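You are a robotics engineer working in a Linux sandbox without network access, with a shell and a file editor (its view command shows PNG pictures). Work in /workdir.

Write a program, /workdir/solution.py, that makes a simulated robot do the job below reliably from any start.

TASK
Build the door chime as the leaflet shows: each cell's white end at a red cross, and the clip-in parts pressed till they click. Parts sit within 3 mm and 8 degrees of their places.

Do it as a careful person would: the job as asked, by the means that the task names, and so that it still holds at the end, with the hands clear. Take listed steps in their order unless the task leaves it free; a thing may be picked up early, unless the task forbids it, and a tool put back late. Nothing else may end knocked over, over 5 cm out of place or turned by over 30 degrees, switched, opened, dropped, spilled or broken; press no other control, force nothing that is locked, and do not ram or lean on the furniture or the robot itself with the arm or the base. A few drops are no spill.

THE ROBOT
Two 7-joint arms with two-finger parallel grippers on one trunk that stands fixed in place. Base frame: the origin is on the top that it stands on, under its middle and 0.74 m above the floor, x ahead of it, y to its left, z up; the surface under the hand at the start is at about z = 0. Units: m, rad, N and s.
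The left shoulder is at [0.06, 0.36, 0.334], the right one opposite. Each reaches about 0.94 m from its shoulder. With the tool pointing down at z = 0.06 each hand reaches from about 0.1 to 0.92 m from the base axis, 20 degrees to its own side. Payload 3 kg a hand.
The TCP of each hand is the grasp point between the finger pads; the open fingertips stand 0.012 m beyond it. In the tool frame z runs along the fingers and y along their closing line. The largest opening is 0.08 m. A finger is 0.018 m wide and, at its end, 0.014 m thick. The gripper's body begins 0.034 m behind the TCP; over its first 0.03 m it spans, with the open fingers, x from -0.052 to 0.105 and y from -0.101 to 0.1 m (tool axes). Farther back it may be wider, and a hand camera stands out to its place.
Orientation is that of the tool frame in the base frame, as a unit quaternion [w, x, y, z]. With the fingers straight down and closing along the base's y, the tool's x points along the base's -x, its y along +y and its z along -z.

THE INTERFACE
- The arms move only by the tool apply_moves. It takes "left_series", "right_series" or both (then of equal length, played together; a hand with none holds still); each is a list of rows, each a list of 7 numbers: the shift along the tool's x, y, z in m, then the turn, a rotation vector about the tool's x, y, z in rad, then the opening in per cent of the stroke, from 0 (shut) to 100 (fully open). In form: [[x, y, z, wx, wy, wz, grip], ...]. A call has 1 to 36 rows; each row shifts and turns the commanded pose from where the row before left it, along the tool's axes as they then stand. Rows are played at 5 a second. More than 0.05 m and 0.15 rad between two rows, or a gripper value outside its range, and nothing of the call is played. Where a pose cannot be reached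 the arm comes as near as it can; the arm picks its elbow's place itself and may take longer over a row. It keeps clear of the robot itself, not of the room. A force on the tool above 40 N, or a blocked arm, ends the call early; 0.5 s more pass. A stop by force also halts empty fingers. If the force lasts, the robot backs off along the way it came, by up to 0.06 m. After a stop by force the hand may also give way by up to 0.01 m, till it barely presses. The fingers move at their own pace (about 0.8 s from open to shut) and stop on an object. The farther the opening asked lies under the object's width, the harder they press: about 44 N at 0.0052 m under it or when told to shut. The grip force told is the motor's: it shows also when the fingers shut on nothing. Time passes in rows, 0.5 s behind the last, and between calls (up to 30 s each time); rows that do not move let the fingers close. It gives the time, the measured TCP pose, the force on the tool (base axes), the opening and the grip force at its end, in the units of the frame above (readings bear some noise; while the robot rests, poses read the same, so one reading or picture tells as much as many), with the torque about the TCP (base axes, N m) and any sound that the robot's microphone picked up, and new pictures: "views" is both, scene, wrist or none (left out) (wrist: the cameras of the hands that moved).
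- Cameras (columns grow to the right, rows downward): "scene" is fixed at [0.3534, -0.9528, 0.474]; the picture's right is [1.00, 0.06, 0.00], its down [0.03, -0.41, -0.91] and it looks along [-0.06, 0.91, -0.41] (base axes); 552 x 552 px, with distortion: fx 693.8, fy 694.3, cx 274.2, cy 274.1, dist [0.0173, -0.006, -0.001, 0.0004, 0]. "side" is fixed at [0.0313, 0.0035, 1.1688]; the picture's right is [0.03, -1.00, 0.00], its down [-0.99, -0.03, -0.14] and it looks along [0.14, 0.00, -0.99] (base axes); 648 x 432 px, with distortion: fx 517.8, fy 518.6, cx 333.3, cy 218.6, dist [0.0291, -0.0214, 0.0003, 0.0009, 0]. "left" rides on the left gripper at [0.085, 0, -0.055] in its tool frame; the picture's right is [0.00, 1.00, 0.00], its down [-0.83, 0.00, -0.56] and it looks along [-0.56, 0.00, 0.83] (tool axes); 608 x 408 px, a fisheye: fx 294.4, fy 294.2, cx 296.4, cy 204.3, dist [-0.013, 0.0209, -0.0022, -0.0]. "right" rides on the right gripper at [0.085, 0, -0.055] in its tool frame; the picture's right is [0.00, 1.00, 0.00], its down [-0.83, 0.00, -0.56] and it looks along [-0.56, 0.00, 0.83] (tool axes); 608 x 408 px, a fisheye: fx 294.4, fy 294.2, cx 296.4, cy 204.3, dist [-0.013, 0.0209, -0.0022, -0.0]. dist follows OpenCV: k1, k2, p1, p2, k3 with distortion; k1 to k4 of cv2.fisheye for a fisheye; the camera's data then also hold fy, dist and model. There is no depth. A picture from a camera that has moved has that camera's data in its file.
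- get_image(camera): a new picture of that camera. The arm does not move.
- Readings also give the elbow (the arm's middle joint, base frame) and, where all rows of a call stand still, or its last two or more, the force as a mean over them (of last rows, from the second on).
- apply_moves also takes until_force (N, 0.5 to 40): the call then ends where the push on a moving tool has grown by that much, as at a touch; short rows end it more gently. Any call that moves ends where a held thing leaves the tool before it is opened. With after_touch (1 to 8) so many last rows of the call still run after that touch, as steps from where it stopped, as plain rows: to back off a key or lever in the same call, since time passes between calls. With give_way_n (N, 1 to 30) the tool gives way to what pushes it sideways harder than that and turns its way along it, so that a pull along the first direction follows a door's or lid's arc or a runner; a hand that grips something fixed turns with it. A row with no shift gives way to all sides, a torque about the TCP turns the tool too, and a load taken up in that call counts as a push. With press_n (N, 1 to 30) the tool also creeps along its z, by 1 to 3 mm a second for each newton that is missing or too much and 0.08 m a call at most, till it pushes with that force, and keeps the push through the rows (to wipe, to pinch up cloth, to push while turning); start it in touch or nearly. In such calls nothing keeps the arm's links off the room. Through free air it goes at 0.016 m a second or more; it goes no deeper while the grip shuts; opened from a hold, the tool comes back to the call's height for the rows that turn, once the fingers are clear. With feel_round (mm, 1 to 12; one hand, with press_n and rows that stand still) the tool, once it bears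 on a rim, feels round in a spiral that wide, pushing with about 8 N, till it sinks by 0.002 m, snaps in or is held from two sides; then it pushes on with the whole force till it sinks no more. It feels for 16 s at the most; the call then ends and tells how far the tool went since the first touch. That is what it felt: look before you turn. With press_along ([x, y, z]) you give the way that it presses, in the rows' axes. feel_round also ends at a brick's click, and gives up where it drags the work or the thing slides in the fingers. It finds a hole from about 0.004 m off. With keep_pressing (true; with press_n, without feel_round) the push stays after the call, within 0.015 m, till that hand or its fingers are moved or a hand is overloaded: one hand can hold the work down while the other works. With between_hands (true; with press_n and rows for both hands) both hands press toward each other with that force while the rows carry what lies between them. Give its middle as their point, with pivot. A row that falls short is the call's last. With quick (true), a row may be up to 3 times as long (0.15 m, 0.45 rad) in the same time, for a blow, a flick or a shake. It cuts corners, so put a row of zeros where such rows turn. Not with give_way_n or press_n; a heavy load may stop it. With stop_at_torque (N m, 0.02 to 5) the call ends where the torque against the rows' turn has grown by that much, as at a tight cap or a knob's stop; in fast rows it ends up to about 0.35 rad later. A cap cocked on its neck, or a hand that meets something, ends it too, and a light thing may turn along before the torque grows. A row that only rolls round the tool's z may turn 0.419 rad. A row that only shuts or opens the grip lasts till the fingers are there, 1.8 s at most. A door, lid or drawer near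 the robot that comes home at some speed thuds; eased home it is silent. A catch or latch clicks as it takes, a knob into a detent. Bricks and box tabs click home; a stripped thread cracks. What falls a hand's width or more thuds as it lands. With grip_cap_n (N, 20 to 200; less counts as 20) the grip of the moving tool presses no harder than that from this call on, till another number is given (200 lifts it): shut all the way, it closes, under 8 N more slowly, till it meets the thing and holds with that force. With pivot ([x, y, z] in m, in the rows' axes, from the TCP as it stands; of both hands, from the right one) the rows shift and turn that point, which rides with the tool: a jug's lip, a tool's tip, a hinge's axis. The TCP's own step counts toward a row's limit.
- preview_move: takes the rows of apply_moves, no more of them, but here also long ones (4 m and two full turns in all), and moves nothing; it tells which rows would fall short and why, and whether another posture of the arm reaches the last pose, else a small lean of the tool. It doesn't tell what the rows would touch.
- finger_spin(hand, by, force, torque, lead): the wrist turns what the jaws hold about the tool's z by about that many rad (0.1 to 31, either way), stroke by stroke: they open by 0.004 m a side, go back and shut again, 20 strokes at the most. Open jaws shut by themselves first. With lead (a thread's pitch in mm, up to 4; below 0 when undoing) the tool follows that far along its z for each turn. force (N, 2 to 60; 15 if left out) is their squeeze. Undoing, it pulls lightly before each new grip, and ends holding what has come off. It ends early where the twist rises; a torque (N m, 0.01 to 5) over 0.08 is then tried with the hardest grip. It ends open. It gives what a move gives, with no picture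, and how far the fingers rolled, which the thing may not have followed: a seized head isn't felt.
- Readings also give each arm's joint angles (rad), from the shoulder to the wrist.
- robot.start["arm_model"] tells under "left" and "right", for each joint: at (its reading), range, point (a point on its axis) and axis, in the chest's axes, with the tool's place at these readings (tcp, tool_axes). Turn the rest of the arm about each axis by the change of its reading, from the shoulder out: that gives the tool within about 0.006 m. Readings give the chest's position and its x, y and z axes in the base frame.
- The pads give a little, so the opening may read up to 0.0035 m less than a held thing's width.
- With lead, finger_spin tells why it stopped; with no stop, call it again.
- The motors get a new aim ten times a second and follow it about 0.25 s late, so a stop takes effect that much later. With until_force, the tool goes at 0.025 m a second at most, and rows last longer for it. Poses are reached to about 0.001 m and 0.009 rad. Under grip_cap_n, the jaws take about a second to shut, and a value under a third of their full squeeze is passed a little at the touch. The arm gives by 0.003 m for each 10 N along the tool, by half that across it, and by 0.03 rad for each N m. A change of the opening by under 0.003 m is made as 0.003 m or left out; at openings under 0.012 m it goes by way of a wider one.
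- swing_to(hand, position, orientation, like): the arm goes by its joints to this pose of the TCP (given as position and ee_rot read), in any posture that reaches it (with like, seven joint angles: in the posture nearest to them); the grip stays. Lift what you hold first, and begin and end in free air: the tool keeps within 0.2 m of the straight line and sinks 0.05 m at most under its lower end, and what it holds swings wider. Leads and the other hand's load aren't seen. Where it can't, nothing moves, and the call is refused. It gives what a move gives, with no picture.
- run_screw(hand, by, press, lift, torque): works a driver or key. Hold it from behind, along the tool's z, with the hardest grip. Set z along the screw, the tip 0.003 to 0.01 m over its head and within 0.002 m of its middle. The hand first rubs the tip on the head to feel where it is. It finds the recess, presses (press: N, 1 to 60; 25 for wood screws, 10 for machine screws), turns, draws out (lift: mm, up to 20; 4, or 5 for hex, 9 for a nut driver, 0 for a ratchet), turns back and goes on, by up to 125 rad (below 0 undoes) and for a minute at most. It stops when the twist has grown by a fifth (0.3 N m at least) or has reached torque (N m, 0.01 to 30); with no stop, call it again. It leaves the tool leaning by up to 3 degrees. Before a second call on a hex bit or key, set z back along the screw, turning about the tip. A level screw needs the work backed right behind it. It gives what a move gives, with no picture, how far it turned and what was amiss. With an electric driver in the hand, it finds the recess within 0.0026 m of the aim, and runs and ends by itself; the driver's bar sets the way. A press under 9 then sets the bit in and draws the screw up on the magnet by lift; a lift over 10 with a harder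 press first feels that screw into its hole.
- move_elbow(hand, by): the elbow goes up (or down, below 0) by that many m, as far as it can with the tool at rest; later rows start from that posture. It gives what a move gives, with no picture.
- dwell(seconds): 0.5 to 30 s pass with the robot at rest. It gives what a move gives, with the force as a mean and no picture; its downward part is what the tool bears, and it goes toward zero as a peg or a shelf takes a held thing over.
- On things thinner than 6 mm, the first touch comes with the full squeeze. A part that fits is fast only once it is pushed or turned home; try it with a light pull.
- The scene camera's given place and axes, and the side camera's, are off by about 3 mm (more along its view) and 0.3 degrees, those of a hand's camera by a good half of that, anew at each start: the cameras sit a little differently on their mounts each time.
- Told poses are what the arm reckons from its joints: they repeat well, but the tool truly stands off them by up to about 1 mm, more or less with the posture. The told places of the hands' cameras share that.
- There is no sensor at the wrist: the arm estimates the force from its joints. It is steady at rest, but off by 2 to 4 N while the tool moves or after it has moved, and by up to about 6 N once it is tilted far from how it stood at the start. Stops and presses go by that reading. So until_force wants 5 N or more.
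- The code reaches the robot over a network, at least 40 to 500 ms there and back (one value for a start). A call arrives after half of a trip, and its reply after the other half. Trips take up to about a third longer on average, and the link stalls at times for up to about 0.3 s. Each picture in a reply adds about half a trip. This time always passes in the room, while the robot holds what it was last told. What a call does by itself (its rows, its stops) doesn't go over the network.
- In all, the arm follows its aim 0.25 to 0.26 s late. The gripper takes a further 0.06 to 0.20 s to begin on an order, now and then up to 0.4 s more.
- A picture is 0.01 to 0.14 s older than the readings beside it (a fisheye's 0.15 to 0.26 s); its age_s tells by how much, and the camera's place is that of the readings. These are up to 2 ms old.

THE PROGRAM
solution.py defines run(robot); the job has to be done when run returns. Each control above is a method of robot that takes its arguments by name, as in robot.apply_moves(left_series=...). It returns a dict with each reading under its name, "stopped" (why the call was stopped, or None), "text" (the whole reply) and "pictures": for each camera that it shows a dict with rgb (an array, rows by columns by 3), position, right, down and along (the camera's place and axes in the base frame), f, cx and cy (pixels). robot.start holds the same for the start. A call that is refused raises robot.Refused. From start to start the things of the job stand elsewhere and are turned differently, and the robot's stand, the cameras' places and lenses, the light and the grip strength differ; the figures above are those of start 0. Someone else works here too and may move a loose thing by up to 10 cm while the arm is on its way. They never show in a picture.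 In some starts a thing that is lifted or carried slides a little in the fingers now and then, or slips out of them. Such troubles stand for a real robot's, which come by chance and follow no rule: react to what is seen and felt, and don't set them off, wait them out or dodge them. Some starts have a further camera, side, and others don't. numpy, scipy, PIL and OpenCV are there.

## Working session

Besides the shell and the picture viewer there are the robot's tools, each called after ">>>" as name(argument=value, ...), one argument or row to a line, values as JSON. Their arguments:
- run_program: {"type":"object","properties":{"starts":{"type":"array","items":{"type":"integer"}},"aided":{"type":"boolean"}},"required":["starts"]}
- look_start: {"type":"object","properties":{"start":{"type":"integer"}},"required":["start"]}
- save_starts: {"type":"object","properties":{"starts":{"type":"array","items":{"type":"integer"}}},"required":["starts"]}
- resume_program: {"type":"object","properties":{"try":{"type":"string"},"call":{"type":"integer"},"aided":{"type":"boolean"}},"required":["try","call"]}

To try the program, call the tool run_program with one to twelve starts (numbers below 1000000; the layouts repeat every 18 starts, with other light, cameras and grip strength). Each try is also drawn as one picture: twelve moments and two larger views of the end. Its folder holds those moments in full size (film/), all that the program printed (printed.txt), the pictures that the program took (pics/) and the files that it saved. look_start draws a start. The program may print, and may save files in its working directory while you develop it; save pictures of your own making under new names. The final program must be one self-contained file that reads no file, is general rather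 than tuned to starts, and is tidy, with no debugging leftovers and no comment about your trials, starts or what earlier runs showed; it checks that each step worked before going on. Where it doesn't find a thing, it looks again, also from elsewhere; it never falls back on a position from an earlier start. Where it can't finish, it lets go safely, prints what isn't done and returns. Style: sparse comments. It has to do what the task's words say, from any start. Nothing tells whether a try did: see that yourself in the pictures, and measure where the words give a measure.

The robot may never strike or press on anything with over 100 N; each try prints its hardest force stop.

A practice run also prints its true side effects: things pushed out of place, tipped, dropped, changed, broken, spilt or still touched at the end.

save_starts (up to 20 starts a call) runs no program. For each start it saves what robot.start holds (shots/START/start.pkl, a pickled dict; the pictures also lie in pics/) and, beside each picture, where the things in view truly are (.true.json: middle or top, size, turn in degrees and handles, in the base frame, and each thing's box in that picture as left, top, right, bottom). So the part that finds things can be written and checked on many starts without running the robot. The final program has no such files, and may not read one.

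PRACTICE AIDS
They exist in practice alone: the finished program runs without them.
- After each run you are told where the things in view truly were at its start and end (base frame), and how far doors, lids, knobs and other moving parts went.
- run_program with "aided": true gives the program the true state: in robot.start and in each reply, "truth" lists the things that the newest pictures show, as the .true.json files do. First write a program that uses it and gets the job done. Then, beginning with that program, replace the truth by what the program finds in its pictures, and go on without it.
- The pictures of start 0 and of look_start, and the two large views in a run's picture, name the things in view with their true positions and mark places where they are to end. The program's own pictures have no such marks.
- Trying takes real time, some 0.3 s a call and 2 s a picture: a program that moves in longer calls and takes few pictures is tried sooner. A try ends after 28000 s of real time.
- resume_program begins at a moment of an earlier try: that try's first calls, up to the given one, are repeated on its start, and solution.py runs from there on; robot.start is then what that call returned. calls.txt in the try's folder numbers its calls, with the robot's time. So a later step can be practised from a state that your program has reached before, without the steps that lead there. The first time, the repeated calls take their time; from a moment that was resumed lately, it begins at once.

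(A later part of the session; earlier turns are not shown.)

View /workdir/v/a.png

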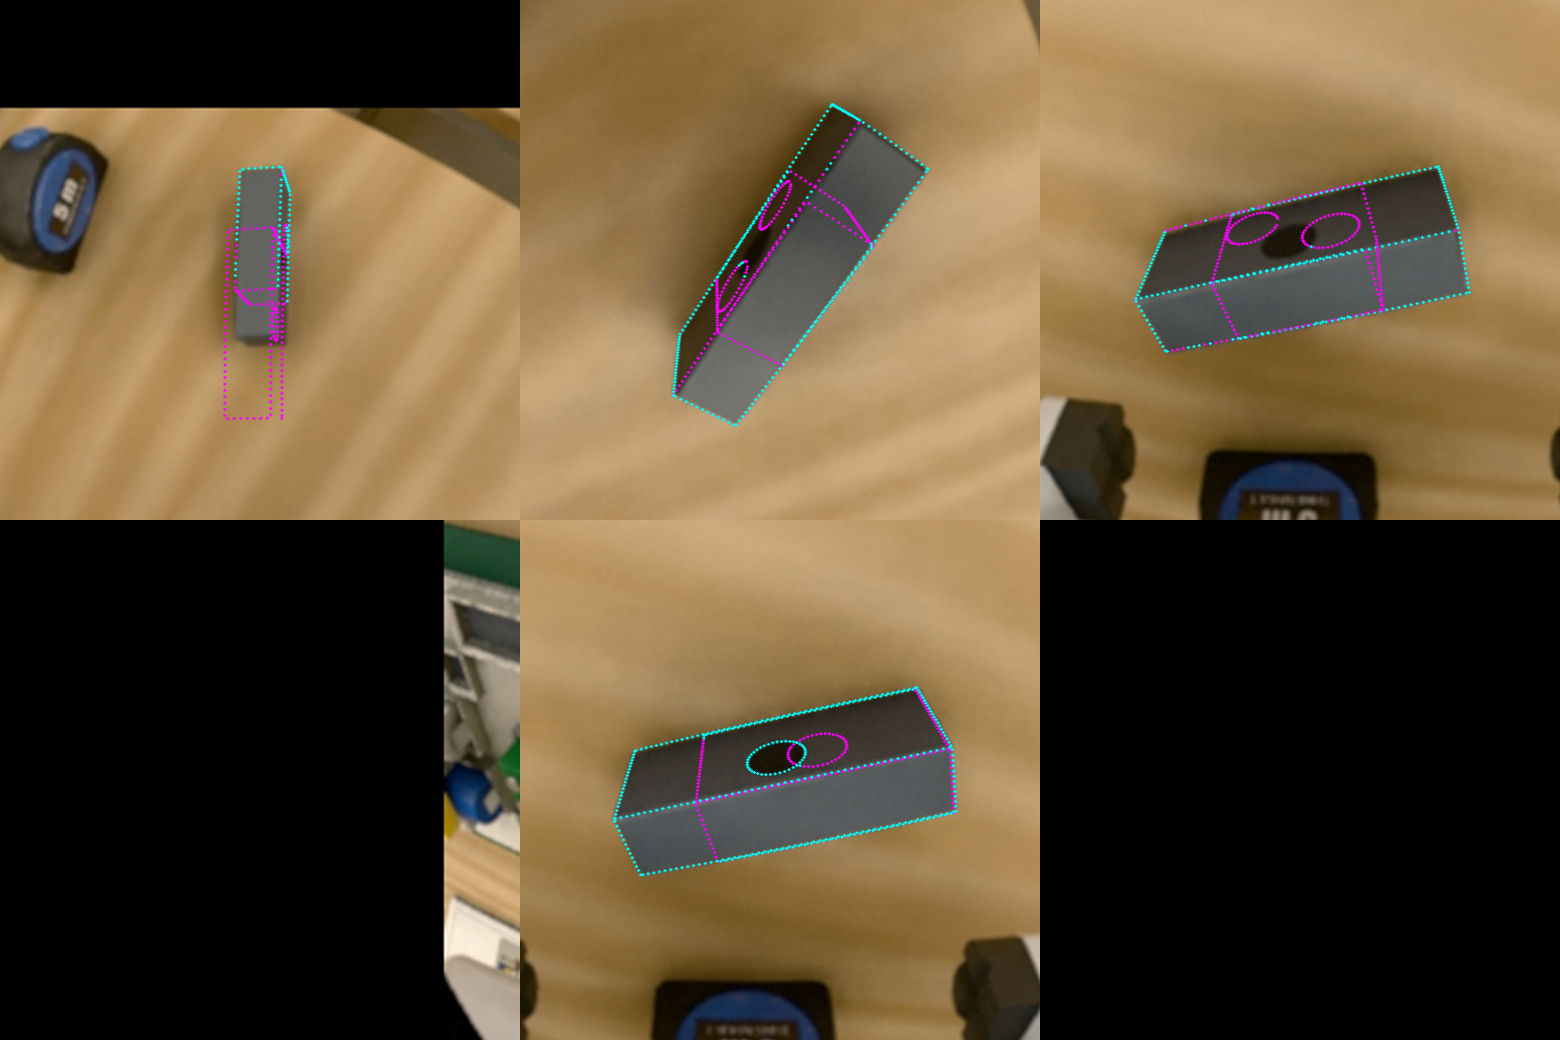

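```bash
cd /workdir; for s in 102 103 106 108 109; do echo "== $s"; ./lb.sh 025_start$s | grep -B3 -A2 "PRINT the strap is not where"; done; for s in 104 111; do echo "== $s"; ./lb.sh 025_start$s | grep -B32 -A22 "PRINT the cell does not go"; done
```

```text
== 102
 602.2 push 15 [0.1 -0.2 -0.3 mm | -0.1 -0.0 -0.3 deg] False 
 604.8 locate [-0.2 0.4 -0.0 mm | -0.0 -0.0 0.2 deg] 0.855 [v087]r
 607.5 inspect strap None [v088]r
 607.5 PRINT the strap is not where it was; trying again 
 618.3 inspect strap None [v090]r
 618.3 PRINT the strap is not where it was; trying again 
 665.8 inspect strap <strap (0 0 1) 1 0.154 0.57 False> [v099]r
 665.8 move strap right (548.7 -431.4 6.0 mm) (0 0 1) -> (344.4 -162.0 34.0 mm) (0 0 1) True False 
== 103
 366.6 inspect strap <strap (1 0 0) 0.806 0.148 0.927 True> [v050]l
 369.2 inspect strap None [v051]l
 375.1 inspect strap None [v052]l
 375.1 PRINT the strap is not where it was; trying again 
 425.9 inspect strap <strap (0 0 1) 1 0.199 0.529 False> [v065]r
 425.9 move strap right (551.0 -395.8 6.0 mm) (0 0 1) -> (346.4 -162.2 34.0 mm) (0 0 1) True False 
== 106
 450.2 push 15 [-0.6 0.0 -0.3 mm | -0.2 -0.1 -0.2 deg] False 
 452.2 locate [1.3 1.2 0.0 mm | 0.0 0.0 -1.5 deg] 0.781 [v066]r
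 464.6 inspect strap None [v067]l
 464.6 PRINT the strap is not where it was; trying again 
 474.3 inspect strap <strap (0 0 1) 0.948 0.12 0.441 False> [v069]l
 474.3 move strap left (270.2 -254.1 6.0 mm) (0 0 1) -> (296.4 -113.2 34.0 mm) (0 0 1) True False 
== 108
 370.9 push 15 [0.3 -0.1 0.0 mm | -0.0 -0.1 0.1 deg] False 
 372.8 locate [0.3 -0.5 -0.0 mm | 0.0 -0.0 0.1 deg] 0.799 [v049]l
 376.7 inspect strap None [v050]l
 376.7 PRINT the strap is not where it was; trying again 
 378.9 inspect strap <strap (0 0 1) 1 0.232 0.413 False> [v051]l
 378.9 move strap left (234.9 -232.3 6.0 mm) (0 0 1) -> (450.0 540.0 0.0 mm) (0 0 1) False False 
== 109
 560.8 inspect strap <strap (1 0 0) 0.806 0.26 0.235 False> [v080]r
 560.8 move strap left (440.9 -67.8 9.0 mm) (1 0 0) -> (313.0 -85.2 32.0 mm) (-0 -1 -0) False False 
 576.8 locate [-2.8 2.4 -0.0 mm | 0.0 -0.0 1.5 deg] 0.486 [v081]l
 576.8 PRINT the strap is not where it was; trying again 
 591.2 inspect strap <strap (1 0 0) 0.937 0.23 0.382 True> [v083]r
 594.2 inspect strap <strap (1 0 0) 0.945 0.206 0.458 True> [v084]r
== 104
 357.2 hold [0.6 -0.1 0.0 mm | 0.0 -0.0 -0.1 deg] 0.885 [v044]r
 357.2 plate [-0.3 -0.2 0.3 mm | 0.0 0.0 0.1 deg] 0.77 
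 361.5    stop r15 changed by as much as was asked[-1.5, 1.4, 1.7] z 47.5 w 47.1 
 361.5 push 15 [0.2 0.4 7.9 mm | 0.5 0.2 -0.0 deg] False 
 362.7 hold [-0.2 0.0 -0.0 mm | -0.0 -0.0 0.0 deg] 0.978 [v045]r
 362.7 plate [0.6 0.2 0.8 mm | 0.0 0.0 -0.1 deg] 0.773 
 366.3    stop r10 changed by as much as was asked[-1.8, 0.5, 4.2] z 47.9 w 47.1 
 366.3 push 15 [0.1 0.4 8.3 mm | -0.1 -0.1 0.0 deg] False 
 367.6 hold [0.0 0.0 -0.0 mm | 0.0 0.0 -0.0 deg] 0.936 [v046]r
 367.6 plate [-0.1 0.1 0.3 mm | 0.0 0.0 0.1 deg] 0.826 
 370.9    stop r10 changed by as much as was asked[-0.1, 1.3, 0.3] z 47.4 w 47.1 
 370.9 push 15 [0.2 0.6 7.8 mm | 0.2 -0.5 -0.1 deg] False 
 372.1 hold [-0.0 0.0 -0.0 mm | -0.0 -0.0 0.0 deg] 0.968 [v047]r
 372.1 plate [-0.1 0.1 0.8 mm | 0.0 0.0 -0.0 deg] 0.756 
 375.3    stop r10 changed by as much as was asked[-1.2, 0.7, 0.5] z 47.7 w 47.1 
 375.3 push 15 [0.9 0.1 8.1 mm | 0.5 0.1 0.1 deg] False 
 376.5 hold [0.0 0.0 0.0 mm | 0.0 0.0 -0.0 deg] 0.859 [v048]r
 376.5 plate [0.2 -0.0 0.5 mm | 0.0 0.0 -0.1 deg] 0.716 
 380.0    stop r10 changed by as much as was asked[-0.9, 2.0, 0.9] z 47.6 w 47.1 
 380.0 push 15 [0.0 1.1 8.0 mm | 0.1 -0.6 0.2 deg] False 
 381.2 hold [-0.0 -0.0 -0.0 mm | 0.0 -0.0 -0.0 deg] 0.916 [v049]r
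 381.2 plate [-0.2 0.0 0.5 mm | 0.0 0.0 0.1 deg] 0.78 
 383.7    stop r6 changed by as much as was asked[-1.8, 1.3, 0.0] z 57.0 w 47.1 
 383.7 push 15 [0.6 0.0 17.4 mm | 0.6 0.2 0.3 deg] False 
 384.9 hold [-0.1 0.0 -0.0 mm | -0.0 -0.0 0.1 deg] 0.97 [v050]r
 384.9 plate [-0.1 -0.1 0.4 mm | 0.0 0.0 -0.0 deg] 0.814 
 388.5    stop r12 changed by as much as was asked[-2.3, 0.6, 0.7] z 47.5 w 47.1 
 388.5 push 15 [0.6 1.1 8.0 mm | 0.1 0.1 -0.2 deg] False 
 389.7 hold [0.2 -0.0 0.0 mm | 0.0 0.0 -0.1 deg] 0.867 [v051]r
 389.7 plate [0.0 0.5 0.9 mm | 0.0 0.0 -0.1 deg] 0.776 
 393.5    stop r10 changed by as much as was asked[-1.8, 1.4, 0.8] z 47.5 w 47.1 
 393.5 push 15 [0.2 0.4 7.9 mm | 0.5 -0.0 -0.2 deg] False 
 394.8 PRINT the cell does not go into its place; trying again [v052]r
 404.3 put [0.2 0.2 0.0 mm | -0.1 0.0 0.1 deg] [v053]r
 407.8 plate [0.1 0.1 -0.1 mm | 0.0 0.0 0.1 deg] 0.838 [v054]r
 410.2 inspect cell <cell (0 0 1) 0.924 0.144 1 False> [v055]r
 410.2 move cell left (471.1 -197.1 16.9 mm) (0 0 1) -> (324.7 -62.9 7.0 mm) (0 0 1) True False 
 426.2 locate [0.7 1.2 -0.0 mm | 0.0 -0.0 0.1 deg] 0.886 [v056]l
 429.1 at part [-0.7 -0.2 -0.4 mm | 0.0 0.3 -0.1 deg] 
 430.8 width -0.0025 
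 430.8 hold [0.0 0.6 -0.0 mm | 0.0 -0.0 -0.0 deg] 0.692 [v057]l
 436.7 hold [0.3 -0.0 0.0 mm | -0.0 0.0 0.0 deg] 0.817 [v058]l
 436.7 plate [0.1 -0.7 -0.2 mm | -0.0 0.0 0.1 deg] 0.805 
 441.8    stop r18 changed by as much as was asked[-2.3, -1.8, 2.8] z 38.6 w 47.5 
 441.8 push 15 [0.6 -0.5 -0.1 mm | -0.2 -0.1 0.3 deg] False 
 443.6 locate [-1.2 0.5 -0.0 mm | -0.0 0.0 0.3 deg] 0.879 [v059]l
 445.8 inspect strap <strap (0 0 1) 0.978 0.126 0.324 False> [v060]l
 445.8 move strap left (554.0 -7.2 6.0 mm) (0 0 1) -> (450.0 540.0 0.0 mm) (0 0 1) False False 
 447.8 locate [0.6 1.2 0.0 mm | -0.0 -0.0 0.4 deg] 1 [v061]l
 450.9 at part [-0.2 0.1 -0.2 mm | -0.4 -0.1 -0.0 deg] 
 452.6 width -0.0009 
 463.0 put [0.0 -0.8 0.5 mm | 0.2 -0.1 0.5 deg] [v062]l
 464.6 move strap left (450.0 539.2 6.0 mm) (0 0 1) -> (345.9 -63.6 34.0 mm) (0 0 1) True False 
 467.5 locate [-0.9 0.4 0.0 mm | 0.0 0.0 -0.5 deg] 0.99 [v063]l
 470.4 at part [-0.1 -0.4 0.3 mm | -0.5 0.0 -0.1 deg] 
== 111
 388.7 hold [0.4 -0.0 0.0 mm | -0.0 -0.0 -0.0 deg] 0.892 [v047]r
 388.7 plate [-0.8 0.4 0.2 mm | -0.0 0.0 0.1 deg] 0.821 
 392.9    stop r13 changed by as much as was asked[-1.4, 0.0, -0.6] z 47.7 w 47.5 
 392.9 push 15 [0.4 -0.1 8.9 mm | 0.2 -0.0 -0.0 deg] False 
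 394.4 hold [-0.3 0.0 -0.0 mm | 0.0 -0.0 -0.1 deg] 0.957 [v048]r
 394.4 plate [0.2 -0.2 0.1 mm | -0.0 0.0 -0.1 deg] 0.832 
 398.0    stop r9 changed by as much as was asked[-1.3, -0.1, 0.1] z 47.3 w 47.5 
 398.0 push 15 [0.2 0.8 8.5 mm | 0.2 0.1 0.1 deg] False 
 399.5 hold [0.0 -0.0 0.0 mm | -0.0 0.0 0.0 deg] 0.936 [v049]r
 399.5 plate [0.4 0.2 -0.0 mm | -0.0 -0.0 0.0 deg] 0.819 
 402.9    stop r9 changed by as much as was asked[-2.3, 0.0, 0.9] z 47.3 w 47.5 
 402.9 push 15 [-0.2 0.6 8.5 mm | 0.3 0.2 0.1 deg] False 
 404.4 hold [0.0 0.0 -0.0 mm | -0.0 -0.0 0.0 deg] 0.925 [v050]r
 404.4 plate [-0.3 0.3 -0.3 mm | -0.0 0.0 0.1 deg] 0.845 
 407.8    stop r9 changed by as much as was asked[-1.3, -1.4, 1.5] z 47.4 w 47.5 
 407.8 push 15 [0.7 0.2 8.6 mm | 0.2 -0.1 0.1 deg] False 
 409.2 hold [-0.0 0.0 -0.0 mm | 0.0 -0.0 -0.0 deg] 0.957 [v051]r
 409.2 plate [0.1 0.3 -0.1 mm | -0.0 0.0 -0.0 deg] 0.843 
 411.9    stop r5 changed by as much as was asked[-1.7, 0.2, 2.4] z 56.1 w 47.5 
 411.9 push 15 [0.0 -0.9 17.3 mm | 0.1 -0.1 0.2 deg] False 
 413.4 hold [-0.0 -0.0 -0.0 mm | 0.0 0.0 0.0 deg] 0.89 [v052]r
 413.4 plate [0.2 -0.0 -0.4 mm | -0.0 0.0 -0.1 deg] 0.847 
 416.9    stop r8 changed by as much as was asked[-2.0, -0.3, -0.8] z 56.8 w 47.5 
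 416.9 push 15 [0.1 -0.1 18.0 mm | 0.1 -0.0 -0.0 deg] False 
 418.3 hold [-0.1 0.0 0.0 mm | 0.0 0.0 -0.1 deg] 0.9 [v053]r
 418.3 plate [-0.1 -0.1 -0.3 mm | -0.0 0.0 0.0 deg] 0.888 
 422.3    stop r12 changed by as much as was asked[-0.6, 0.5, -0.5] z 47.5 w 47.5 
 422.3 push 15 [0.3 -0.2 8.8 mm | -0.1 -0.0 -0.1 deg] False 
 423.8 hold [0.2 -0.0 -0.0 mm | 0.0 -0.0 -0.0 deg] 0.99 [v054]r
 423.8 plate [-0.2 -0.2 -0.4 mm | -0.0 0.0 -0.0 deg] 0.813 
 427.2    stop r8 changed by as much as was asked[-1.0, 0.8, 0.7] z 47.4 w 47.5 
 427.2 push 15 [-0.3 1.0 8.6 mm | -0.1 -0.0 -0.1 deg] False 
 428.7 PRINT the cell does not go into its place; trying again [v055]r
 439.8 put [0.2 0.3 0.1 mm | -0.1 -0.1 -0.1 deg] [v056]r
 444.8 plate [0.4 0.1 -0.2 mm | 0.0 0.0 0.0 deg] 0.892 [v057]r
 453.8 inspect cell <cell (0 0 1) 0.907 0.105 1 False> [v058]r
 453.8 move cell left (472.5 -198.2 16.9 mm) (0 0 1) -> (323.6 -64.2 7.0 mm) (0 0 1) True False 
 470.6 locate [-0.9 -0.7 -0.0 mm | 0.0 -0.0 -0.2 deg] 0.816 [v059]l
 473.9 at part [-0.2 0.2 0.4 mm | 0.1 -0.1 -0.0 deg] 
 475.8 width -0.0027 
 475.8 hold [-0.5 1.2 -0.0 mm | 0.0 -0.0 0.1 deg] 0.637 [v060]l
 482.5 hold [0.1 -0.0 -0.0 mm | -0.0 -0.0 0.1 deg] 0.894 [v061]l
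 482.5 plate [-0.7 -0.5 -0.6 mm | -0.0 0.0 0.4 deg] 0.798 
 488.2    stop r15 changed by as much as was asked[0.7, -2.3, -0.1] z 47.2 w 47.3 
 488.2 push 15 [0.2 -0.4 7.7 mm | -0.3 -0.1 -0.1 deg] False 
 489.7 hold [0.1 0.0 0.0 mm | 0.0 0.0 -0.2 deg] 0.957 [v062]l
 489.7 plate [0.2 0.6 -0.5 mm | -0.0 -0.0 -0.4 deg] 0.753 
 494.6    stop r14 changed by as much as was asked[-0.1, -0.2, 0.6] z 38.9 w 47.3 
 494.6 push 15 [0.5 -0.6 -0.6 mm | -0.2 -0.1 -0.1 deg] False 
 496.6 locate [0.5 0.9 -0.0 mm | -0.0 0.0 0.0 deg] 0.717 [v063]l
 498.6 inspect strap <strap (0 0 1) 0.989 0.12 0.365 False> [v064]l
 498.6 move strap left (308.8 -184.2 6.0 mm) (0 0 1) -> (344.0 -64.4 34.0 mm) (0 0 1) True False 
 500.5 locate [-0.3 0.8 0.0 mm | -0.0 -0.0 0.2 deg] 1 [v065]l
 503.8 at part [-0.4 -0.4 0.7 mm | -0.1 -0.2 -0.4 deg] 
 505.4 width -0.0005 
```

```bash
cd /workdir; cat > cs.py <<'EOF'
import glob,re,sys
kind=sys.argv[1]
for f in sorted(glob.glob('runs/02[2-9]_*/log.txt')):
    cur=None; out=[]
    for l in open(f):
        m=re.search(r'move (.+?) (left|right) \((\S+) (\S+) (\S+) mm\).*-> \((\S+) (\S+) (\S+) mm\).* (True|False) (True|False)',l)
        if m:
            cur=None
            if m[1]==kind and m[9]=='True': cur=[m[2][0]+'(%d,%d)'%(float(m[6]),float(m[7]))]; out.append(cur)
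        m=re.search(r'push (\d+) \[(\S+) (\S+) (\S+) mm.* (True|False)',l)
        if m and cur is not None: cur.append(m[4]+('' if m[1]=='15' else '/'+m[1])+('c' if m[5]=='True' else ''))
        m=re.search(r'width (\S+)',l)
        if m and cur is not None: cur.append('w%.1f'%(float(m[1])*1e3))
    print(f[5:-8],' | '.join(' '.join(c) for c in out))
EOF
python cs.py cell; python show2.py 025s111:47,48,49
```

```text
022_start54 
022_start55 
022_start56 
022_start57 
022_start59 
022_start61 
022_start62 
022_start65 
022_start66 
022_start68 
022_start70 
022_start71 
023_start59 
023_start70 
023_start72 
023_start73 
023_start74 
023_start76 
023_start78 
023_start81 
023_start82 
023_start85 
023_start87 
023_start89 
024_start100 
024_start101 
024_start90 
024_start91 
024_start92 
024_start93 
024_start94 
024_start95 
024_start96 
024_start97 
024_start98 
024_start99 
025_start102 r(366,-162) w-2.5 8.7 8.2 0.8 | r(323,-162) w-2.3 8.2 11.1 | r(322,-161) w-2.3 8.1 8.0 8.2 7.8 17.0 -0.3
025_start103 r(366,-162) w-2.7 8.5 0.1 | r(324,-161) w-2.7 -0.2
025_start104 r(365,-64) w-2.9 7.5 -0.7 | r(324,-63) w-2.9 7.9 8.3 7.8 8.1 8.0 17.4 8.0 7.9 | l(324,-62) w-2.5 -0.1
025_start105 r(367,-63) w-2.3 8.0 -0.2 | r(324,-63) w-2.6 8.1 8.2 0.0
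025_start106 r(316,-113) w-2.4 8.0 7.9 -0.1 | r(275,-113) w-2.4 8.0 8.0 7.8 17.0 -0.3
025_start107 r(365,-113) w-2.1 7.4 -0.3 | r(324,-113) w-2.1 0.0
025_start108 r(265,-62) w-2.5 8.6 8.4 8.5 8.3 -0.2 | l(224,-63) w-2.5 0.0
025_start109 l(366,136) w-2.2 7.8 7.7 -0.6 | l(324,136) w-2.3 7.9 7.9 -0.1
025_start110 r(315,-215) w-2.4 8.2 -0.5 | r(274,-215) w-2.4 7.0 7.0 6.6 15.7 -0.5
025_start111 r(365,-65) w-2.6 7.8 -0.2 | r(323,-65) w-2.5 8.9 8.5 8.5 8.6 17.3 18.0 8.8 8.6 | l(323,-64) w-2.7 7.7 -0.6
025_start112 r(366,-62) w-2.2 8.9 | l(366,-62) w-2.5 8.1 -0.2 | r(324,-62) w-2.5 8.2 8.1 8.0 17.6 -0.4
025_start113 
```

View /workdir/v/a.png

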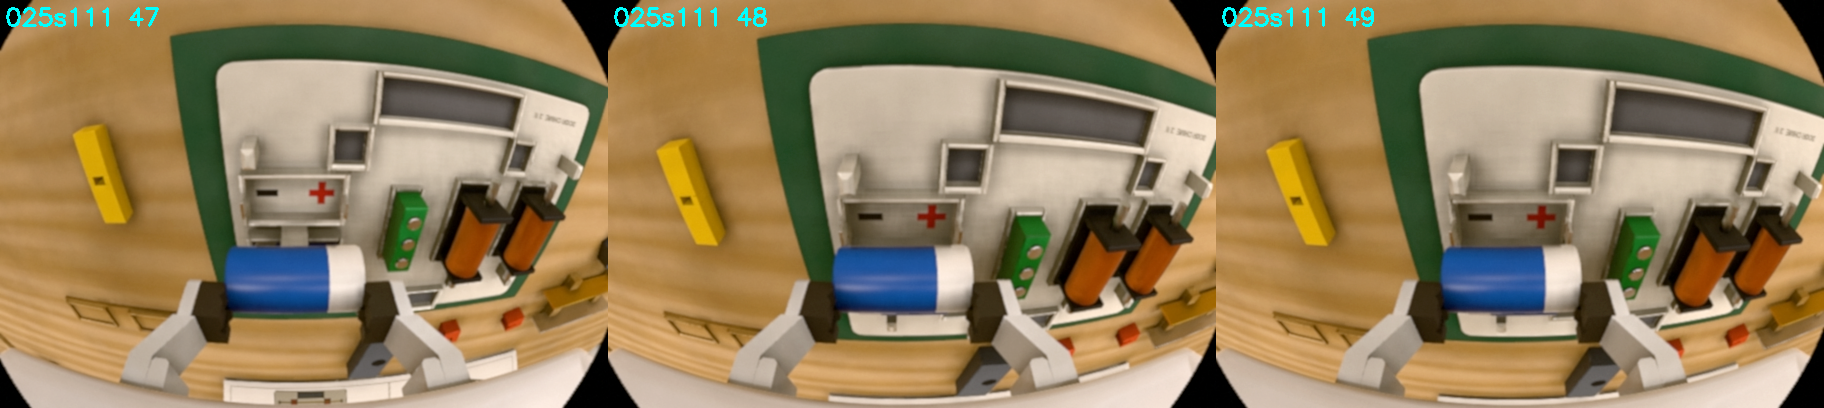

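```bash
cd /workdir; grep -n -A12 "move cell" runs/022_start54/log.txt | cut -c1-170 | head -50; ls runs | cut -d_ -f1 | uniq -c | tr '\n' ' '; grep -n -B1 -A25 "def insert" src_bak10/j_work.py | head -5; ls -d src_bak*
```

```text
108: 339.3 move cell right (372.5 -196.1 16.9 mm) (0 0 1) -> (265.7 -64.6 7.0 mm) (0 0 1) True
109- 345.3   [v040] right real 1563 cpu 45
110- 345.3 locate [-1.0 -0.7 -0.0 mm | 0.0 -0.0 -0.7 deg] 0.927
111- 348.4 at part [-0.7 0.7 -0.6 mm | 0.2 0.3 0.2 deg]
112- 349.9   [v041] right real 1581 cpu 45
113- 349.9 width -0.0024
114- 349.9 hold [-0.3 0.7 -0.0 mm | 0.0 -0.0 0.1 deg] 0.733
115- 352.9   [v042] right real 1598 cpu 45
116- 352.9 hold [0.3 -0.0 -0.0 mm | -0.0 -0.0 -0.0 deg] 0.886
117- 352.9 plate [0.1 0.9 0.2 mm | 0.0 0.0 -0.2 deg] 0.834
118- 356.8    stop: stopped in row 12 (right hand): the force on the tool changed by as much as was asked; the commanded pose now lies on the row's line, as far along as 
119- 356.8 push 15 [0.5 -0.5 7.8 mm | -0.2 0.1 0.1 deg] False
120- 358.0   [v043] right real 1628 cpu 46
--
134: 381.8 move cell left (372.3 -282.5 16.9 mm) (0 0 1) -> (224.4 -63.7 7.0 mm) (0 0 1) True
135- 385.6   [v047] left real 1737 cpu 49
136- 385.6 locate [-1.8 0.4 -0.0 mm | -0.0 -0.0 -0.5 deg] 0.867
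137- 388.8 at part [1.0 -0.6 0.6 mm | -0.1 0.0 -0.0 deg]
138- 390.7   [v048] left real 1756 cpu 49
139- 390.7 width -0.0027
140- 390.7 hold [0.9 0.4 0.0 mm | 0.0 -0.0 0.0 deg] 0.689
141- 396.8   [v049] left real 1786 cpu 49
142- 396.8 hold [-0.3 -0.0 -0.0 mm | 0.0 -0.0 0.0 deg] 0.829
143- 396.8 plate [-0.2 0.0 0.1 mm | 0.0 -0.0 0.2 deg] 0.846
144- 402.1    stop: stopped in row 18 (left hand): the force on the tool changed by as much as was asked; the commanded pose now lies on the row's line, as far along as t
145- 402.1 push 15 [0.2 -1.0 -0.4 mm | -0.0 -0.0 0.1 deg] False
146- 404.0   [v050] left real 1822 cpu 50
      1 002       1 003       1 005       1 006       1 007       1 008       1 009       1 010      12 011       4 012       1 013       1 014       2 015       1 016       4 017       1 018       1 019       1 020      12 021      12 022      12 023      12 024      12 025 318-
319:    def insert(self, arm, move):
320-        """Takes the held part down into its seat; tells how far above home it is then."""
321-        part, kind = arm.held, arm.held.kind
322-        view = self.carry(arm, shifted(move.pose, kind.let_go * EZ))
src_bak1
src_bak10
src_bak2
src_bak3
src_bak4
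src_bak5
src_bak6
src_bak7
src_bak8
src_bak9
```

```bash
cd /workdir; for k in coil "terminal block" strap "long resonator" "short resonator" "bar mount"; do echo "== $k"; python cs.py "$k" | grep 025 | sed -e 's/w-[0-9.]* //g' -e 's/([-0-9,]*)//g'; done
```

```text
== coil
025_start102 l 1.5 0.2/26c | r | r | l 1.5 0.2/26c
025_start103 r 1.5 -0.4/26c | r 1.4 -0.3/26c
025_start104 r 1.7 -0.7/26c | r 1.6 1.4/26 -1.7/37c
025_start105 r 1.4 1.3/26 -1.2/37c | r 1.2 -0.4/26c
025_start106 r | r 1.1 -0.6/26c | l 2.7 0.3c
025_start107 r 1.3 0.1/26c | r 1.3 -0.4/26c
025_start108 r 1.3 -0.2/26c | l 1.5 -0.2/26c
025_start109 l 37.3 34.3 33.4 -0.7c | l | l 0.1c
025_start110 r 1.4 1.2/26 -2.5/37c | r 1.3 -0.3/26c
025_start111 r 1.0 -0.3/26c | r 1.2 -0.2/26c
025_start112 l 0.1c | l 1.0 -0.5/26c
025_start113 
== terminal block
025_start102 r | r | r 1.4 0.3/26c
025_start103 r 1.4 -0.4/26 -0.6/37 0.0 0.0/26 0.1/37 0.0/40
025_start104 r 1.1 1.5/26 -0.5/37 0.4 0.5/26 0.2/37 0.5/40
025_start105 r 1.2 -0.1/26c
025_start106 r | r 0.2c
025_start107 r 0.0c
025_start108 l 0.2c
025_start109 l 0.1c
025_start110 r 0.0c
025_start111 r 1.3 1.5/26 -0.1/37c
025_start112 l 1.0 0.2/26c
025_start113 
== strap
025_start102 r 7.7 7.4 7.4 0.6 -0.7/26c
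025_start103 r 8.0 7.9 7.8 8.2 8.6 8.0 0.9 -0.5/26c
025_start104 l 8.1 7.8 7.7 8.1 7.7 10.5 2.7 1.2 -0.2/26c
025_start105 r 7.3 7.0 7.7 0.6 -0.6/26c
025_start106 l -0.3c
025_start107 l 1.0 -0.1/26c
025_start108 l -0.4c
025_start109 l | l | r 7.0 8.3 8.3 8.5 -0.7c
025_start110 r -0.4c
025_start111 l -0.3c
025_start112 r 0.8 -0.6/26c
025_start113 
== long resonator
025_start102 r w0.0 | r w0.0 | r w0.0 1.2 0.5/26c
025_start103 r | r 1.4 0.1/26c
025_start104 l w0.1 1.2 0.1/26c
025_start105 l 0.8 -0.5/26c
025_start106 
025_start107 l w0.1 0.2c
025_start108 l w0.2 4.7 4.6 2.7 1.1 -0.1/26c
025_start109 l w0.0 1.4 0.2/26c
025_start110 r 1.1 -0.2/26c
025_start111 l 0.1c
025_start112 l 1.3c
025_start113 
== short resonator
025_start102 l w0.0 1.2 0.2/26c
025_start103 l | l 3.5 1.4 0.1/26c
025_start104 r w0.1 0.3c
025_start105 r 1.1 0.0/26c
025_start106 
025_start107 l w0.1 1.4 0.1/26c
025_start108 r w0.2 3.8 1.1 0.3/26c
025_start109 l w0.0 3.7 1.5 0.7/26c
025_start110 r w0.3 4.7 4.6 3.9 1.6 0.7/26c
025_start111 r 3.9 1.5 0.4/26c
025_start112 l -0.0c
025_start113 
== bar mount
025_start102 l 1.4 1.5/26 0.1/37c | l 1.4 1.2/26 0.1/37c | r 0.9 0.0/26c | l 1.1 1.4/26 -0.1/37c
025_start103 l 3.6 1.3 0.1/26c | l | l 3.9 1.2 0.5/26c | l 4.0 1.1 1.2/26 1.1/37 0.1/40c | l 1.3c
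025_start104 r 1.5 0.1/26c | l | l | r 0.9 -0.4/26c | l 5.1 5.8 5.7 5.3 4.5 5.4 4.3 1.3 0.4/26c | l 1.6 1.7/26 0.3/37c
025_start105 l 1.1 -0.3/26c | l 1.1 -0.1/26c | l 2.0 2.0/26 0.6/37c | l 3.7 1.9 0.6/26c
025_start106 
025_start107 l 0.9 0.9/26 -0.3/37c | l 1.5 0.4/26c | r 0.2c | r 4.0 1.6 0.3/26c
025_start108 l -0.0c | r 1.3 1.0/26 -0.1/37c | r 1.4 -0.1/26c | l 4.1 1.0 0.2/26c
025_start109 l 6.3 5.5 5.8 5.7 6.0 6.0 5.5 7.0 | l 1.2 0.4/26c | l | l 1.6 0.3/26c | l 0.3c | l 4.3 1.6 0.7/26c
025_start110 r 1.2 0.1/26c | r 1.3 -0.1/26c | r 1.3 0.0/26c | l 1.6 1.6/26 0.3/37c
025_start111 r 1.6 0.2/26c | l 4.2 1.4 1.6/26 0.3/37c | l 3.4 0.7c | r 3.6 1.4 0.0/26c
025_start112 l | l 1.4 0.2/26c | l 1.3 0.1/26c | r 3.9 1.4 1.4/26 0.0/37c | l 4.0 0.5c
025_start113 
```

```bash
cd /workdir; ./lb.sh 025_start109 | grep -A26 -m1 "move coil"; echo ==; ./lb.sh 025_start109 | grep -B8 -A6 "met something on its way down"; echo == 111;  ./lb.sh 025_start111 | grep -B8 -A22 "fingers met something"
```

```text
  88.9 move coil right (407.5 -128.3 12.0 mm) (1 0 0) -> (453.8 -260.0 12.0 mm) (1 0 0) False False 
  91.6 locate [-0.4 -0.2 -0.0 mm | 0.0 0.0 0.1 deg] 0.856 [v015]r
  94.7 at part [-0.1 -0.1 0.0 mm | -0.2 -0.1 -0.1 deg] 
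  95.9 width -0.0006 
 102.1 put [0.9 0.1 0.3 mm | -0.1 -0.1 -0.3 deg] [v016]r
 103.8 move coil right (470.9 -259.9 12.0 mm) (1 0 0) -> (470.0 -260.0 0.0 mm) (0 0 1) False False 
 105.7 locate [0.1 -0.4 -0.0 mm | -0.0 0.0 -0.1 deg] 0.927 [v017]r
 108.8 at part [0.8 0.4 -1.2 mm | -0.1 -0.1 -0.1 deg] 
 110.4 width -0.0005 
 120.4 put [-0.5 0.8 1.2 mm | 0.3 -0.0 -0.1 deg] [v018]r
 122.4 move coil left (469.5 -259.1 16.2 mm) (0 0 1) -> (345.3 298.9 7.0 mm) (0 0 1) True False 
 134.6 locate [0.2 -0.7 0.0 mm | -0.0 -0.0 -0.0 deg] 0.904 [v019]l
 137.5 at part [0.3 0.4 1.0 mm | -0.2 -0.1 -0.1 deg] 
 138.7 width -0.0022 
 138.7 hold [-1.4 -0.3 -0.0 mm | 0.0 -0.0 -0.0 deg] 0.447 [v020]l
 146.0 hold [0.2 0.0 -0.0 mm | -0.0 0.0 0.0 deg] 0.481 [v021]l
 146.0 plate [0.6 -0.7 0.9 mm | -0.0 0.0 0.2 deg] 0.758 
 149.0 push 15 [0.0 0.9 37.3 mm | 0.2 -0.2 0.3 deg] False 
 150.0 hold [-0.1 0.0 -0.0 mm | 0.0 -0.0 -0.0 deg] 0.465 [v022]l
 150.0 plate [-0.1 -0.1 0.6 mm | -0.0 0.0 -0.0 deg] 0.761 
 151.9 push 15 [-0.5 0.9 34.3 mm | 0.0 -0.1 0.2 deg] False 
 153.1 hold [0.0 -0.0 0.0 mm | -0.0 0.0 -0.0 deg] 0.47 [v023]l
 153.1 plate [-0.5 0.2 0.5 mm | -0.0 0.0 -0.1 deg] 0.759 
 155.1 push 15 [1.1 0.0 33.4 mm | -0.0 -0.1 -0.1 deg] False 
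 157.0 hold [0.1 0.0 0.0 mm | -0.0 0.0 0.0 deg] 0.477 [v024]l
 157.0 plate [0.2 0.6 0.1 mm | -0.0 0.0 0.1 deg] 0.827 
 162.5    stop r18 changed by as much as was asked[-0.7, -1.6, -2.6] z 31.4 w 21.8 
==
 774.9 width -0.0007 
 782.6 put [-0.4 0.2 0.1 mm | 0.2 0.1 -0.2 deg] [v106]l
 784.2 move short resonator left (189.6 760.2 10.1 mm) (0 1 0) -> (190.0 760.0 -0.0 mm) (0 0 1) False False 
 789.0 locate [0.2 0.8 0.0 mm | 0.0 0.0 -0.5 deg] 0.817 [v107]l
 791.9 at part [-0.1 0.3 -0.5 mm | 0.1 -0.1 0.2 deg] 
 793.4 width -0.0004 
 803.3    stop r12 the arm was blocked (forearm on something outside)[1.4, 0.9, 0.1] z 42.3 w 61.6 [v108]l
 803.3 put [-0.5 0.8 19.7 mm | 0.0 -0.4 0.1 deg] 
 803.3 PRINT the short resonator met something on its way down; trying again 
 814.0    stop r11 changed by as much as was asked[-0.7, -1.4, -0.2] z 19.4 w 61.4 [v109]l
 814.0 put [0.4 -0.2 1.3 mm | 0.2 -0.2 -0.0 deg] 
 820.8 inspect short resonator <short resonator (0 1 0) 0.984 0.291 0.103 False> [v111]l
 820.8 move short resonator left (191.8 760.2 10.1 mm) (0 1 0) -> (190.0 760.0 0.0 mm) (0 0 1) False False 
 823.9 locate [-0.3 -0.2 0.0 mm | -0.0 -0.0 -0.1 deg] 0.686 [v112]l
 827.0 at part [-0.1 -0.6 -0.5 mm | 0.0 -0.2 -0.1 deg] 
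== 111
 747.0 push 15 [-0.1 0.6 1.6 mm | -0.1 -0.1 0.2 deg] False 
 749.3    stop r7 changed by as much as was asked[-2.4, 0.4, 1.3] z 28.0 w 15.4 
 749.3 push 26 [-0.6 0.2 0.2 mm | 0.0 -0.1 -0.1 deg] True 
 753.9 inspect bar mount <bar mount (1 0 0) 1 0.291 0.254 False> [v091]r
 753.9     . toward  cpu 3.58 True 
 768.2 move bar mount right (126.4 260.8 8.0 mm) (1 0 0) -> (475.7 -470.0 8.0 mm) (1 0 0) False False 
 784.4 locate [-1.1 -0.8 -0.0 mm | -0.0 -0.0 -2.0 deg] 0.922 [v092]r
 786.1 at part [1.1 0.0 41.7 mm | 0.0 -0.1 0.9 deg] 
 786.1 PRINT the fingers met something on their way to the bar mount; trying again 
 812.7 inspect bar mount <bar mount (1 0 0) 0.952 0.175 0.154 False> [v094]l
 812.7 move bar mount left (489.9 91.1 8.0 mm) (1 0 0) -> (438.5 540.0 8.0 mm) (1 0 0) False False 
 817.4 locate [0.8 -1.4 -0.0 mm | 0.0 -0.0 0.5 deg] 0.916 [v095]l
 820.9 at part [0.7 0.4 -0.1 mm | -0.1 -0.1 -0.1 deg] 
 822.2 width -0.0014 
 832.6 put [-0.1 -0.3 0.5 mm | -0.1 0.3 -0.5 deg] [v096]l
 834.4 move bar mount left (449.9 539.7 8.0 mm) (1 0 0) -> (450.0 540.0 0.0 mm) (0 0 1) False False 
 836.5 locate [-0.4 -0.6 0.0 mm | 0.0 -0.0 0.4 deg] 0.852 [v097]l
 840.0 at part [0.3 0.8 -0.4 mm | -0.0 0.0 -0.1 deg] 
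 841.2 width -0.0017 
 854.1 put [-0.0 0.1 0.1 mm | 0.1 -0.1 0.5 deg] [v098]l
 856.0 move bar mount left (450.0 540.2 11.5 mm) (0 0 1) -> (295.8 73.1 7.0 mm) (0 0 1) True False 
 859.3 locate [-0.5 0.0 -0.0 mm | 0.0 -0.0 -0.3 deg] 1 [v099]l
 862.9 at part [-0.3 -0.1 -0.5 mm | 0.1 0.1 -0.3 deg] 
 864.4 width -0.0011 
 864.4 hold [-1.2 0.0 0.0 mm | 0.0 -0.0 -0.0 deg] 0.943 [v100]l
 870.7 hold [-0.1 0.1 0.0 mm | -0.0 0.0 0.0 deg] 0.909 [v101]l
 870.7 plate [-1.0 0.6 0.7 mm | -0.0 -0.0 0.3 deg] 0.664 
 876.0    stop r16 changed by as much as was asked[-1.9, -0.1, 1.4] z 32.2 w 15.4 
 876.0 push 15 [0.6 0.2 4.2 mm | 0.1 -0.1 -0.1 deg] False 
 879.4 plate [-0.2 -0.7 1.2 mm | -0.0 -0.0 -0.3 deg] 0.612 [v102]l
 884.6    stop r14 changed by as much as was asked[-0.2, 0.3, 2.1] z 43.7 w 0.0 
```

```bash
cd /workdir; awk '$1>=145 && $1<=163' runs/025_start109/log.txt | cut -c1-260; grep -n "149\.\|151\.9\|155\.1" runs/025_start109/calls.txt | cut -c1-400; awk '$1>=784 && $1<=787' runs/025_start111/log.txt | cut -c1-260;  grep -n "786\.1" runs/025_start111/calls.txt | cut -c1-400; ./lb.sh 025_start111 | grep -B6 -A12 "no way to bring"; python show2.py 025s109:20,21,108 025s111:91,92
```

```text
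 146.0   [v021] left real 594 cpu 38
 146.0 hold [0.2 0.0 -0.0 mm | -0.0 0.0 0.0 deg] 0.481
 146.0 plate [0.6 -0.7 0.9 mm | -0.0 0.0 0.2 deg] 0.758
 149.0 push 15 [0.0 0.9 37.3 mm | 0.2 -0.2 0.3 deg] False
 150.0   [v022] left real 612 cpu 39
 150.0 hold [-0.1 0.0 -0.0 mm | 0.0 -0.0 -0.0 deg] 0.465
 150.0 plate [-0.1 -0.1 0.6 mm | -0.0 0.0 -0.0 deg] 0.761
 151.9 push 15 [-0.5 0.9 34.3 mm | 0.0 -0.1 0.2 deg] False
 153.1   [v023] left real 626 cpu 40
 153.1 hold [0.0 -0.0 0.0 mm | -0.0 0.0 -0.0 deg] 0.47
 153.1 plate [-0.5 0.2 0.5 mm | -0.0 0.0 -0.1 deg] 0.759
 155.1 push 15 [1.1 0.0 33.4 mm | -0.0 -0.1 -0.1 deg] False
 157.0   [v024] left real 641 cpu 41
 157.0 hold [0.1 0.0 0.0 mm | -0.0 0.0 0.0 deg] 0.477
 157.0 plate [0.2 0.6 0.1 mm | -0.0 0.0 0.1 deg] 0.827
 162.5    stop: stopped in row 18 (left hand): the force on the tool changed by as much as was asked; the commanded pose now lies on the row's line, as far along as the tool got | heard: snap | F [-0.7, -1.6, -2.6] z 31.4 w 21.8
 162.5 push 15 [0.7 1.0 -0.7 mm | -0.1 -0.1 0.3 deg] True
45:45 149.0 s apply_moves
47:47 151.9 s apply_moves
49:49 155.1 s apply_moves
468:468 1149.2 s swing_to
 784.4   [v092] right real 2768 cpu 94
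 784.4 locate [-1.1 -0.8 -0.0 mm | -0.0 -0.0 -2.0 deg] 0.922
 786.1 at part [1.1 0.0 41.7 mm | 0.0 -0.1 0.9 deg]
 786.1 PRINT the fingers met something on their way to the bar mount; trying again
270:270 786.1 s apply_moves
 948.4    stop r18 changed by as much as was asked[-1.0, -0.3, 0.5] z 31.4 w 15.4 
 948.4 push 15 [-0.0 -0.1 3.4 mm | 0.2 -0.2 -0.1 deg] False 
 951.6 plate [0.6 0.0 0.7 mm | 0.0 0.0 -0.1 deg] 0.569 [v109]l
 956.9    stop r15 changed by as much as was asked[-1.0, -0.3, -0.6] z 43.0 w 0.0 
 956.9 push 15 [0.8 -0.1 0.7 mm | -0.3 -0.2 -0.0 deg] True 
 975.7 inspect bar mount <bar mount (1 0 0) 1 0.233 0.137 False> [v110]r
 986.5 PRINT no way to bring the bar mount to its place; trying again 
1014.8 inspect bar mount <bar mount (1 0 0) 1 0.24 0.123 False> [v111]r
1024.8 move bar mount right (125.9 260.9 8.0 mm) (1 0 0) -> (475.7 -470.0 8.0 mm) (1 0 0) False False 
1042.8 locate [-0.1 -0.4 -0.0 mm | -0.0 -0.0 -0.3 deg] 0.948 [v112]r
1046.3 at part [0.2 -0.5 0.8 mm | -0.2 0.3 0.1 deg] 
1047.7 width -0.0017 
1061.2    stop r11 changed by as much as was asked[-2.4, -0.5, 1.0] z 22.7 w 16.2 [v113]r
1061.2 put [-0.2 -0.8 2.5 mm | 0.2 -0.1 -0.1 deg] 
1063.1 move bar mount right (469.8 -460.7 8.0 mm) (1 0 0) -> (470.0 -480.0 0.0 mm) (0 0 1) False False 
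1079.6 locate [-4.2 6.7 -0.0 mm | 0.0 -0.0 -0.9 deg] 0.748 [v114]r
1079.6 PRINT the bar mount is not where it was; trying again 
1091.5 inspect bar mount <bar mount (-0 -0 -1) 0.9 0.155 0.0269 False> [v116]r
1094.7 inspect bar mount <bar mount (1 0 0) 0.865 0.183 0.159 False> [v117]r
```

View /workdir/v/a.png

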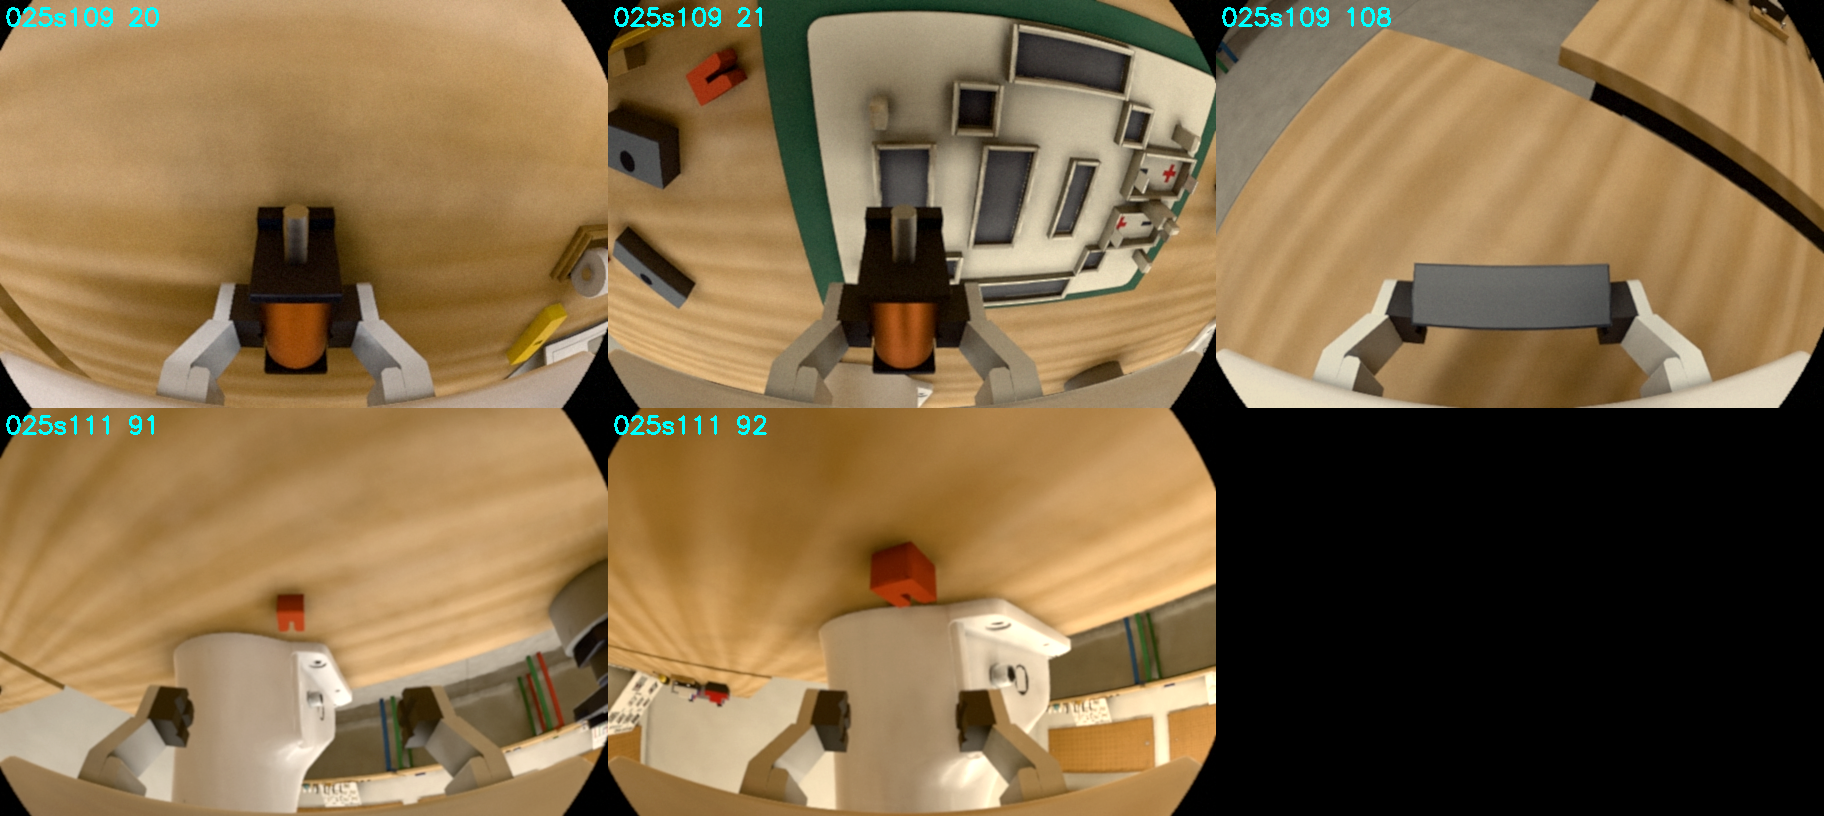

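```bash
cd /workdir; export OMP_NUM_THREADS=1; grep -c "was blocked" runs/02[2-5]_*/log.txt | grep -v ":0"; grep -h "was blocked" runs/02[2-5]_*/log.txt | cut -c1-130; python - <<'EOF'
from rp import *
b=rebuild('runs/025_start109',108)
v=loadv('runs/025_start109/v108.pkl'); arm=b.arms[0]
print(v.d['angles'], v.d['tcp'])
a=v.d['angles'][None]
for dz in (0,-.03):
    a=arm.chain.follow(a,shifted(v.d['tcp'],dz*EZ))
    c=spheres(arm.chain.links(a))[0]
    print(np.c_[SPHERE_LINKS,c*1e3,c[:,2]*1e3-RADII*1e3].round()[12:])
for c in b.clutter: print('clutter',c.centres*1e3,c.halves*1e3)
EOF
```

```text
runs/023_start59/log.txt:3
runs/025_start109/log.txt:1
 283.2    stop: stopped in row 4 (left hand): the arm was blocked (arm near the robot's body); the commanded pose is now the measu
 283.2     ! travel raised the left arm stopped: stopped in row 4 (left hand): the arm was blocked (arm near the robot's body); th
 283.2 PRINT the left arm stopped: stopped in row 4 (left hand): the arm was blocked (arm near the robot's body); the commanded po
 803.3    stop: stopped in row 12 (left hand): the arm was blocked (forearm on something outside); the commanded pose is now the m
[-0.26  1.02  0.75 -2.66 -1.23  3.46  2.51] [[-0.29  0.87 -0.41  0.19]
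 [ 0.5   0.5   0.71  0.75]
 [ 0.82  0.   -0.58  0.07]
 [ 0.    0.    0.    1.  ]]
[[  3. 368. 323. 438. 381.]
 [  3. 375. 291. 415. 358.]
 [  3. 389. 414. 353. 291.]
 [  3. 406. 398. 380. 323.]
 [  4. 358. 446. 300. 238.]
 [  4. 296. 458. 294. 242.]
 [  4. 246. 478. 271. 233.]
 [  4. 211. 504. 229. 191.]
 [  4. 224. 541. 151.  93.]
 [  4. 189. 537. 170. 112.]
 [  5. 254. 545. 134.  74.]
 [  5. 290. 583. 208. 156.]
 [  5. 274. 612. 185. 133.]
 [  6. 248. 660. 149. 101.]
 [  6. 222. 621. 112.  84.]
 [  6. 295. 663. 112.  84.]]
[[  3. 375. 343. 420. 363.]
 [  3. 382. 310. 399. 342.]
 [  3. 392. 429. 330. 268.]
 [  3. 410. 415. 357. 300.]
 [  4. 360. 458. 276. 214.]
 [  4. 297. 470. 271. 219.]
 [  4. 246. 488. 249. 211.]
 [  4. 210. 511. 207. 169.]
 [  4. 220. 542. 125.  67.]
 [  4. 186. 540. 146.  88.]
 [  5. 249. 545. 107.  47.]
 [  5. 290. 583. 178. 126.]
 [  5. 274. 612. 155. 103.]
 [  6. 248. 660. 119.  71.]
 [  6. 222. 621.  82.  54.]
 [  6. 295. 663.  82.  54.]]
clutter [[ 230.  -503.    40.5]] [[202.   27.   40.5]]
clutter [[ 468.21 -505.48   36.92]] [[24.61 34.45 36.92]]
clutter [[ 573.99 -506.3    37.35]] [[24.9  61.75 37.35]]
clutter [[ 682.  -495.    19.5]] [[16.  13.  19.5]]
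clutter [[ 743.   -366.     58.09]] [[38.73 46.71 58.09]]
clutter [[755.6  411.8   18.81]] [[14.44 12.54 18.81]]
```

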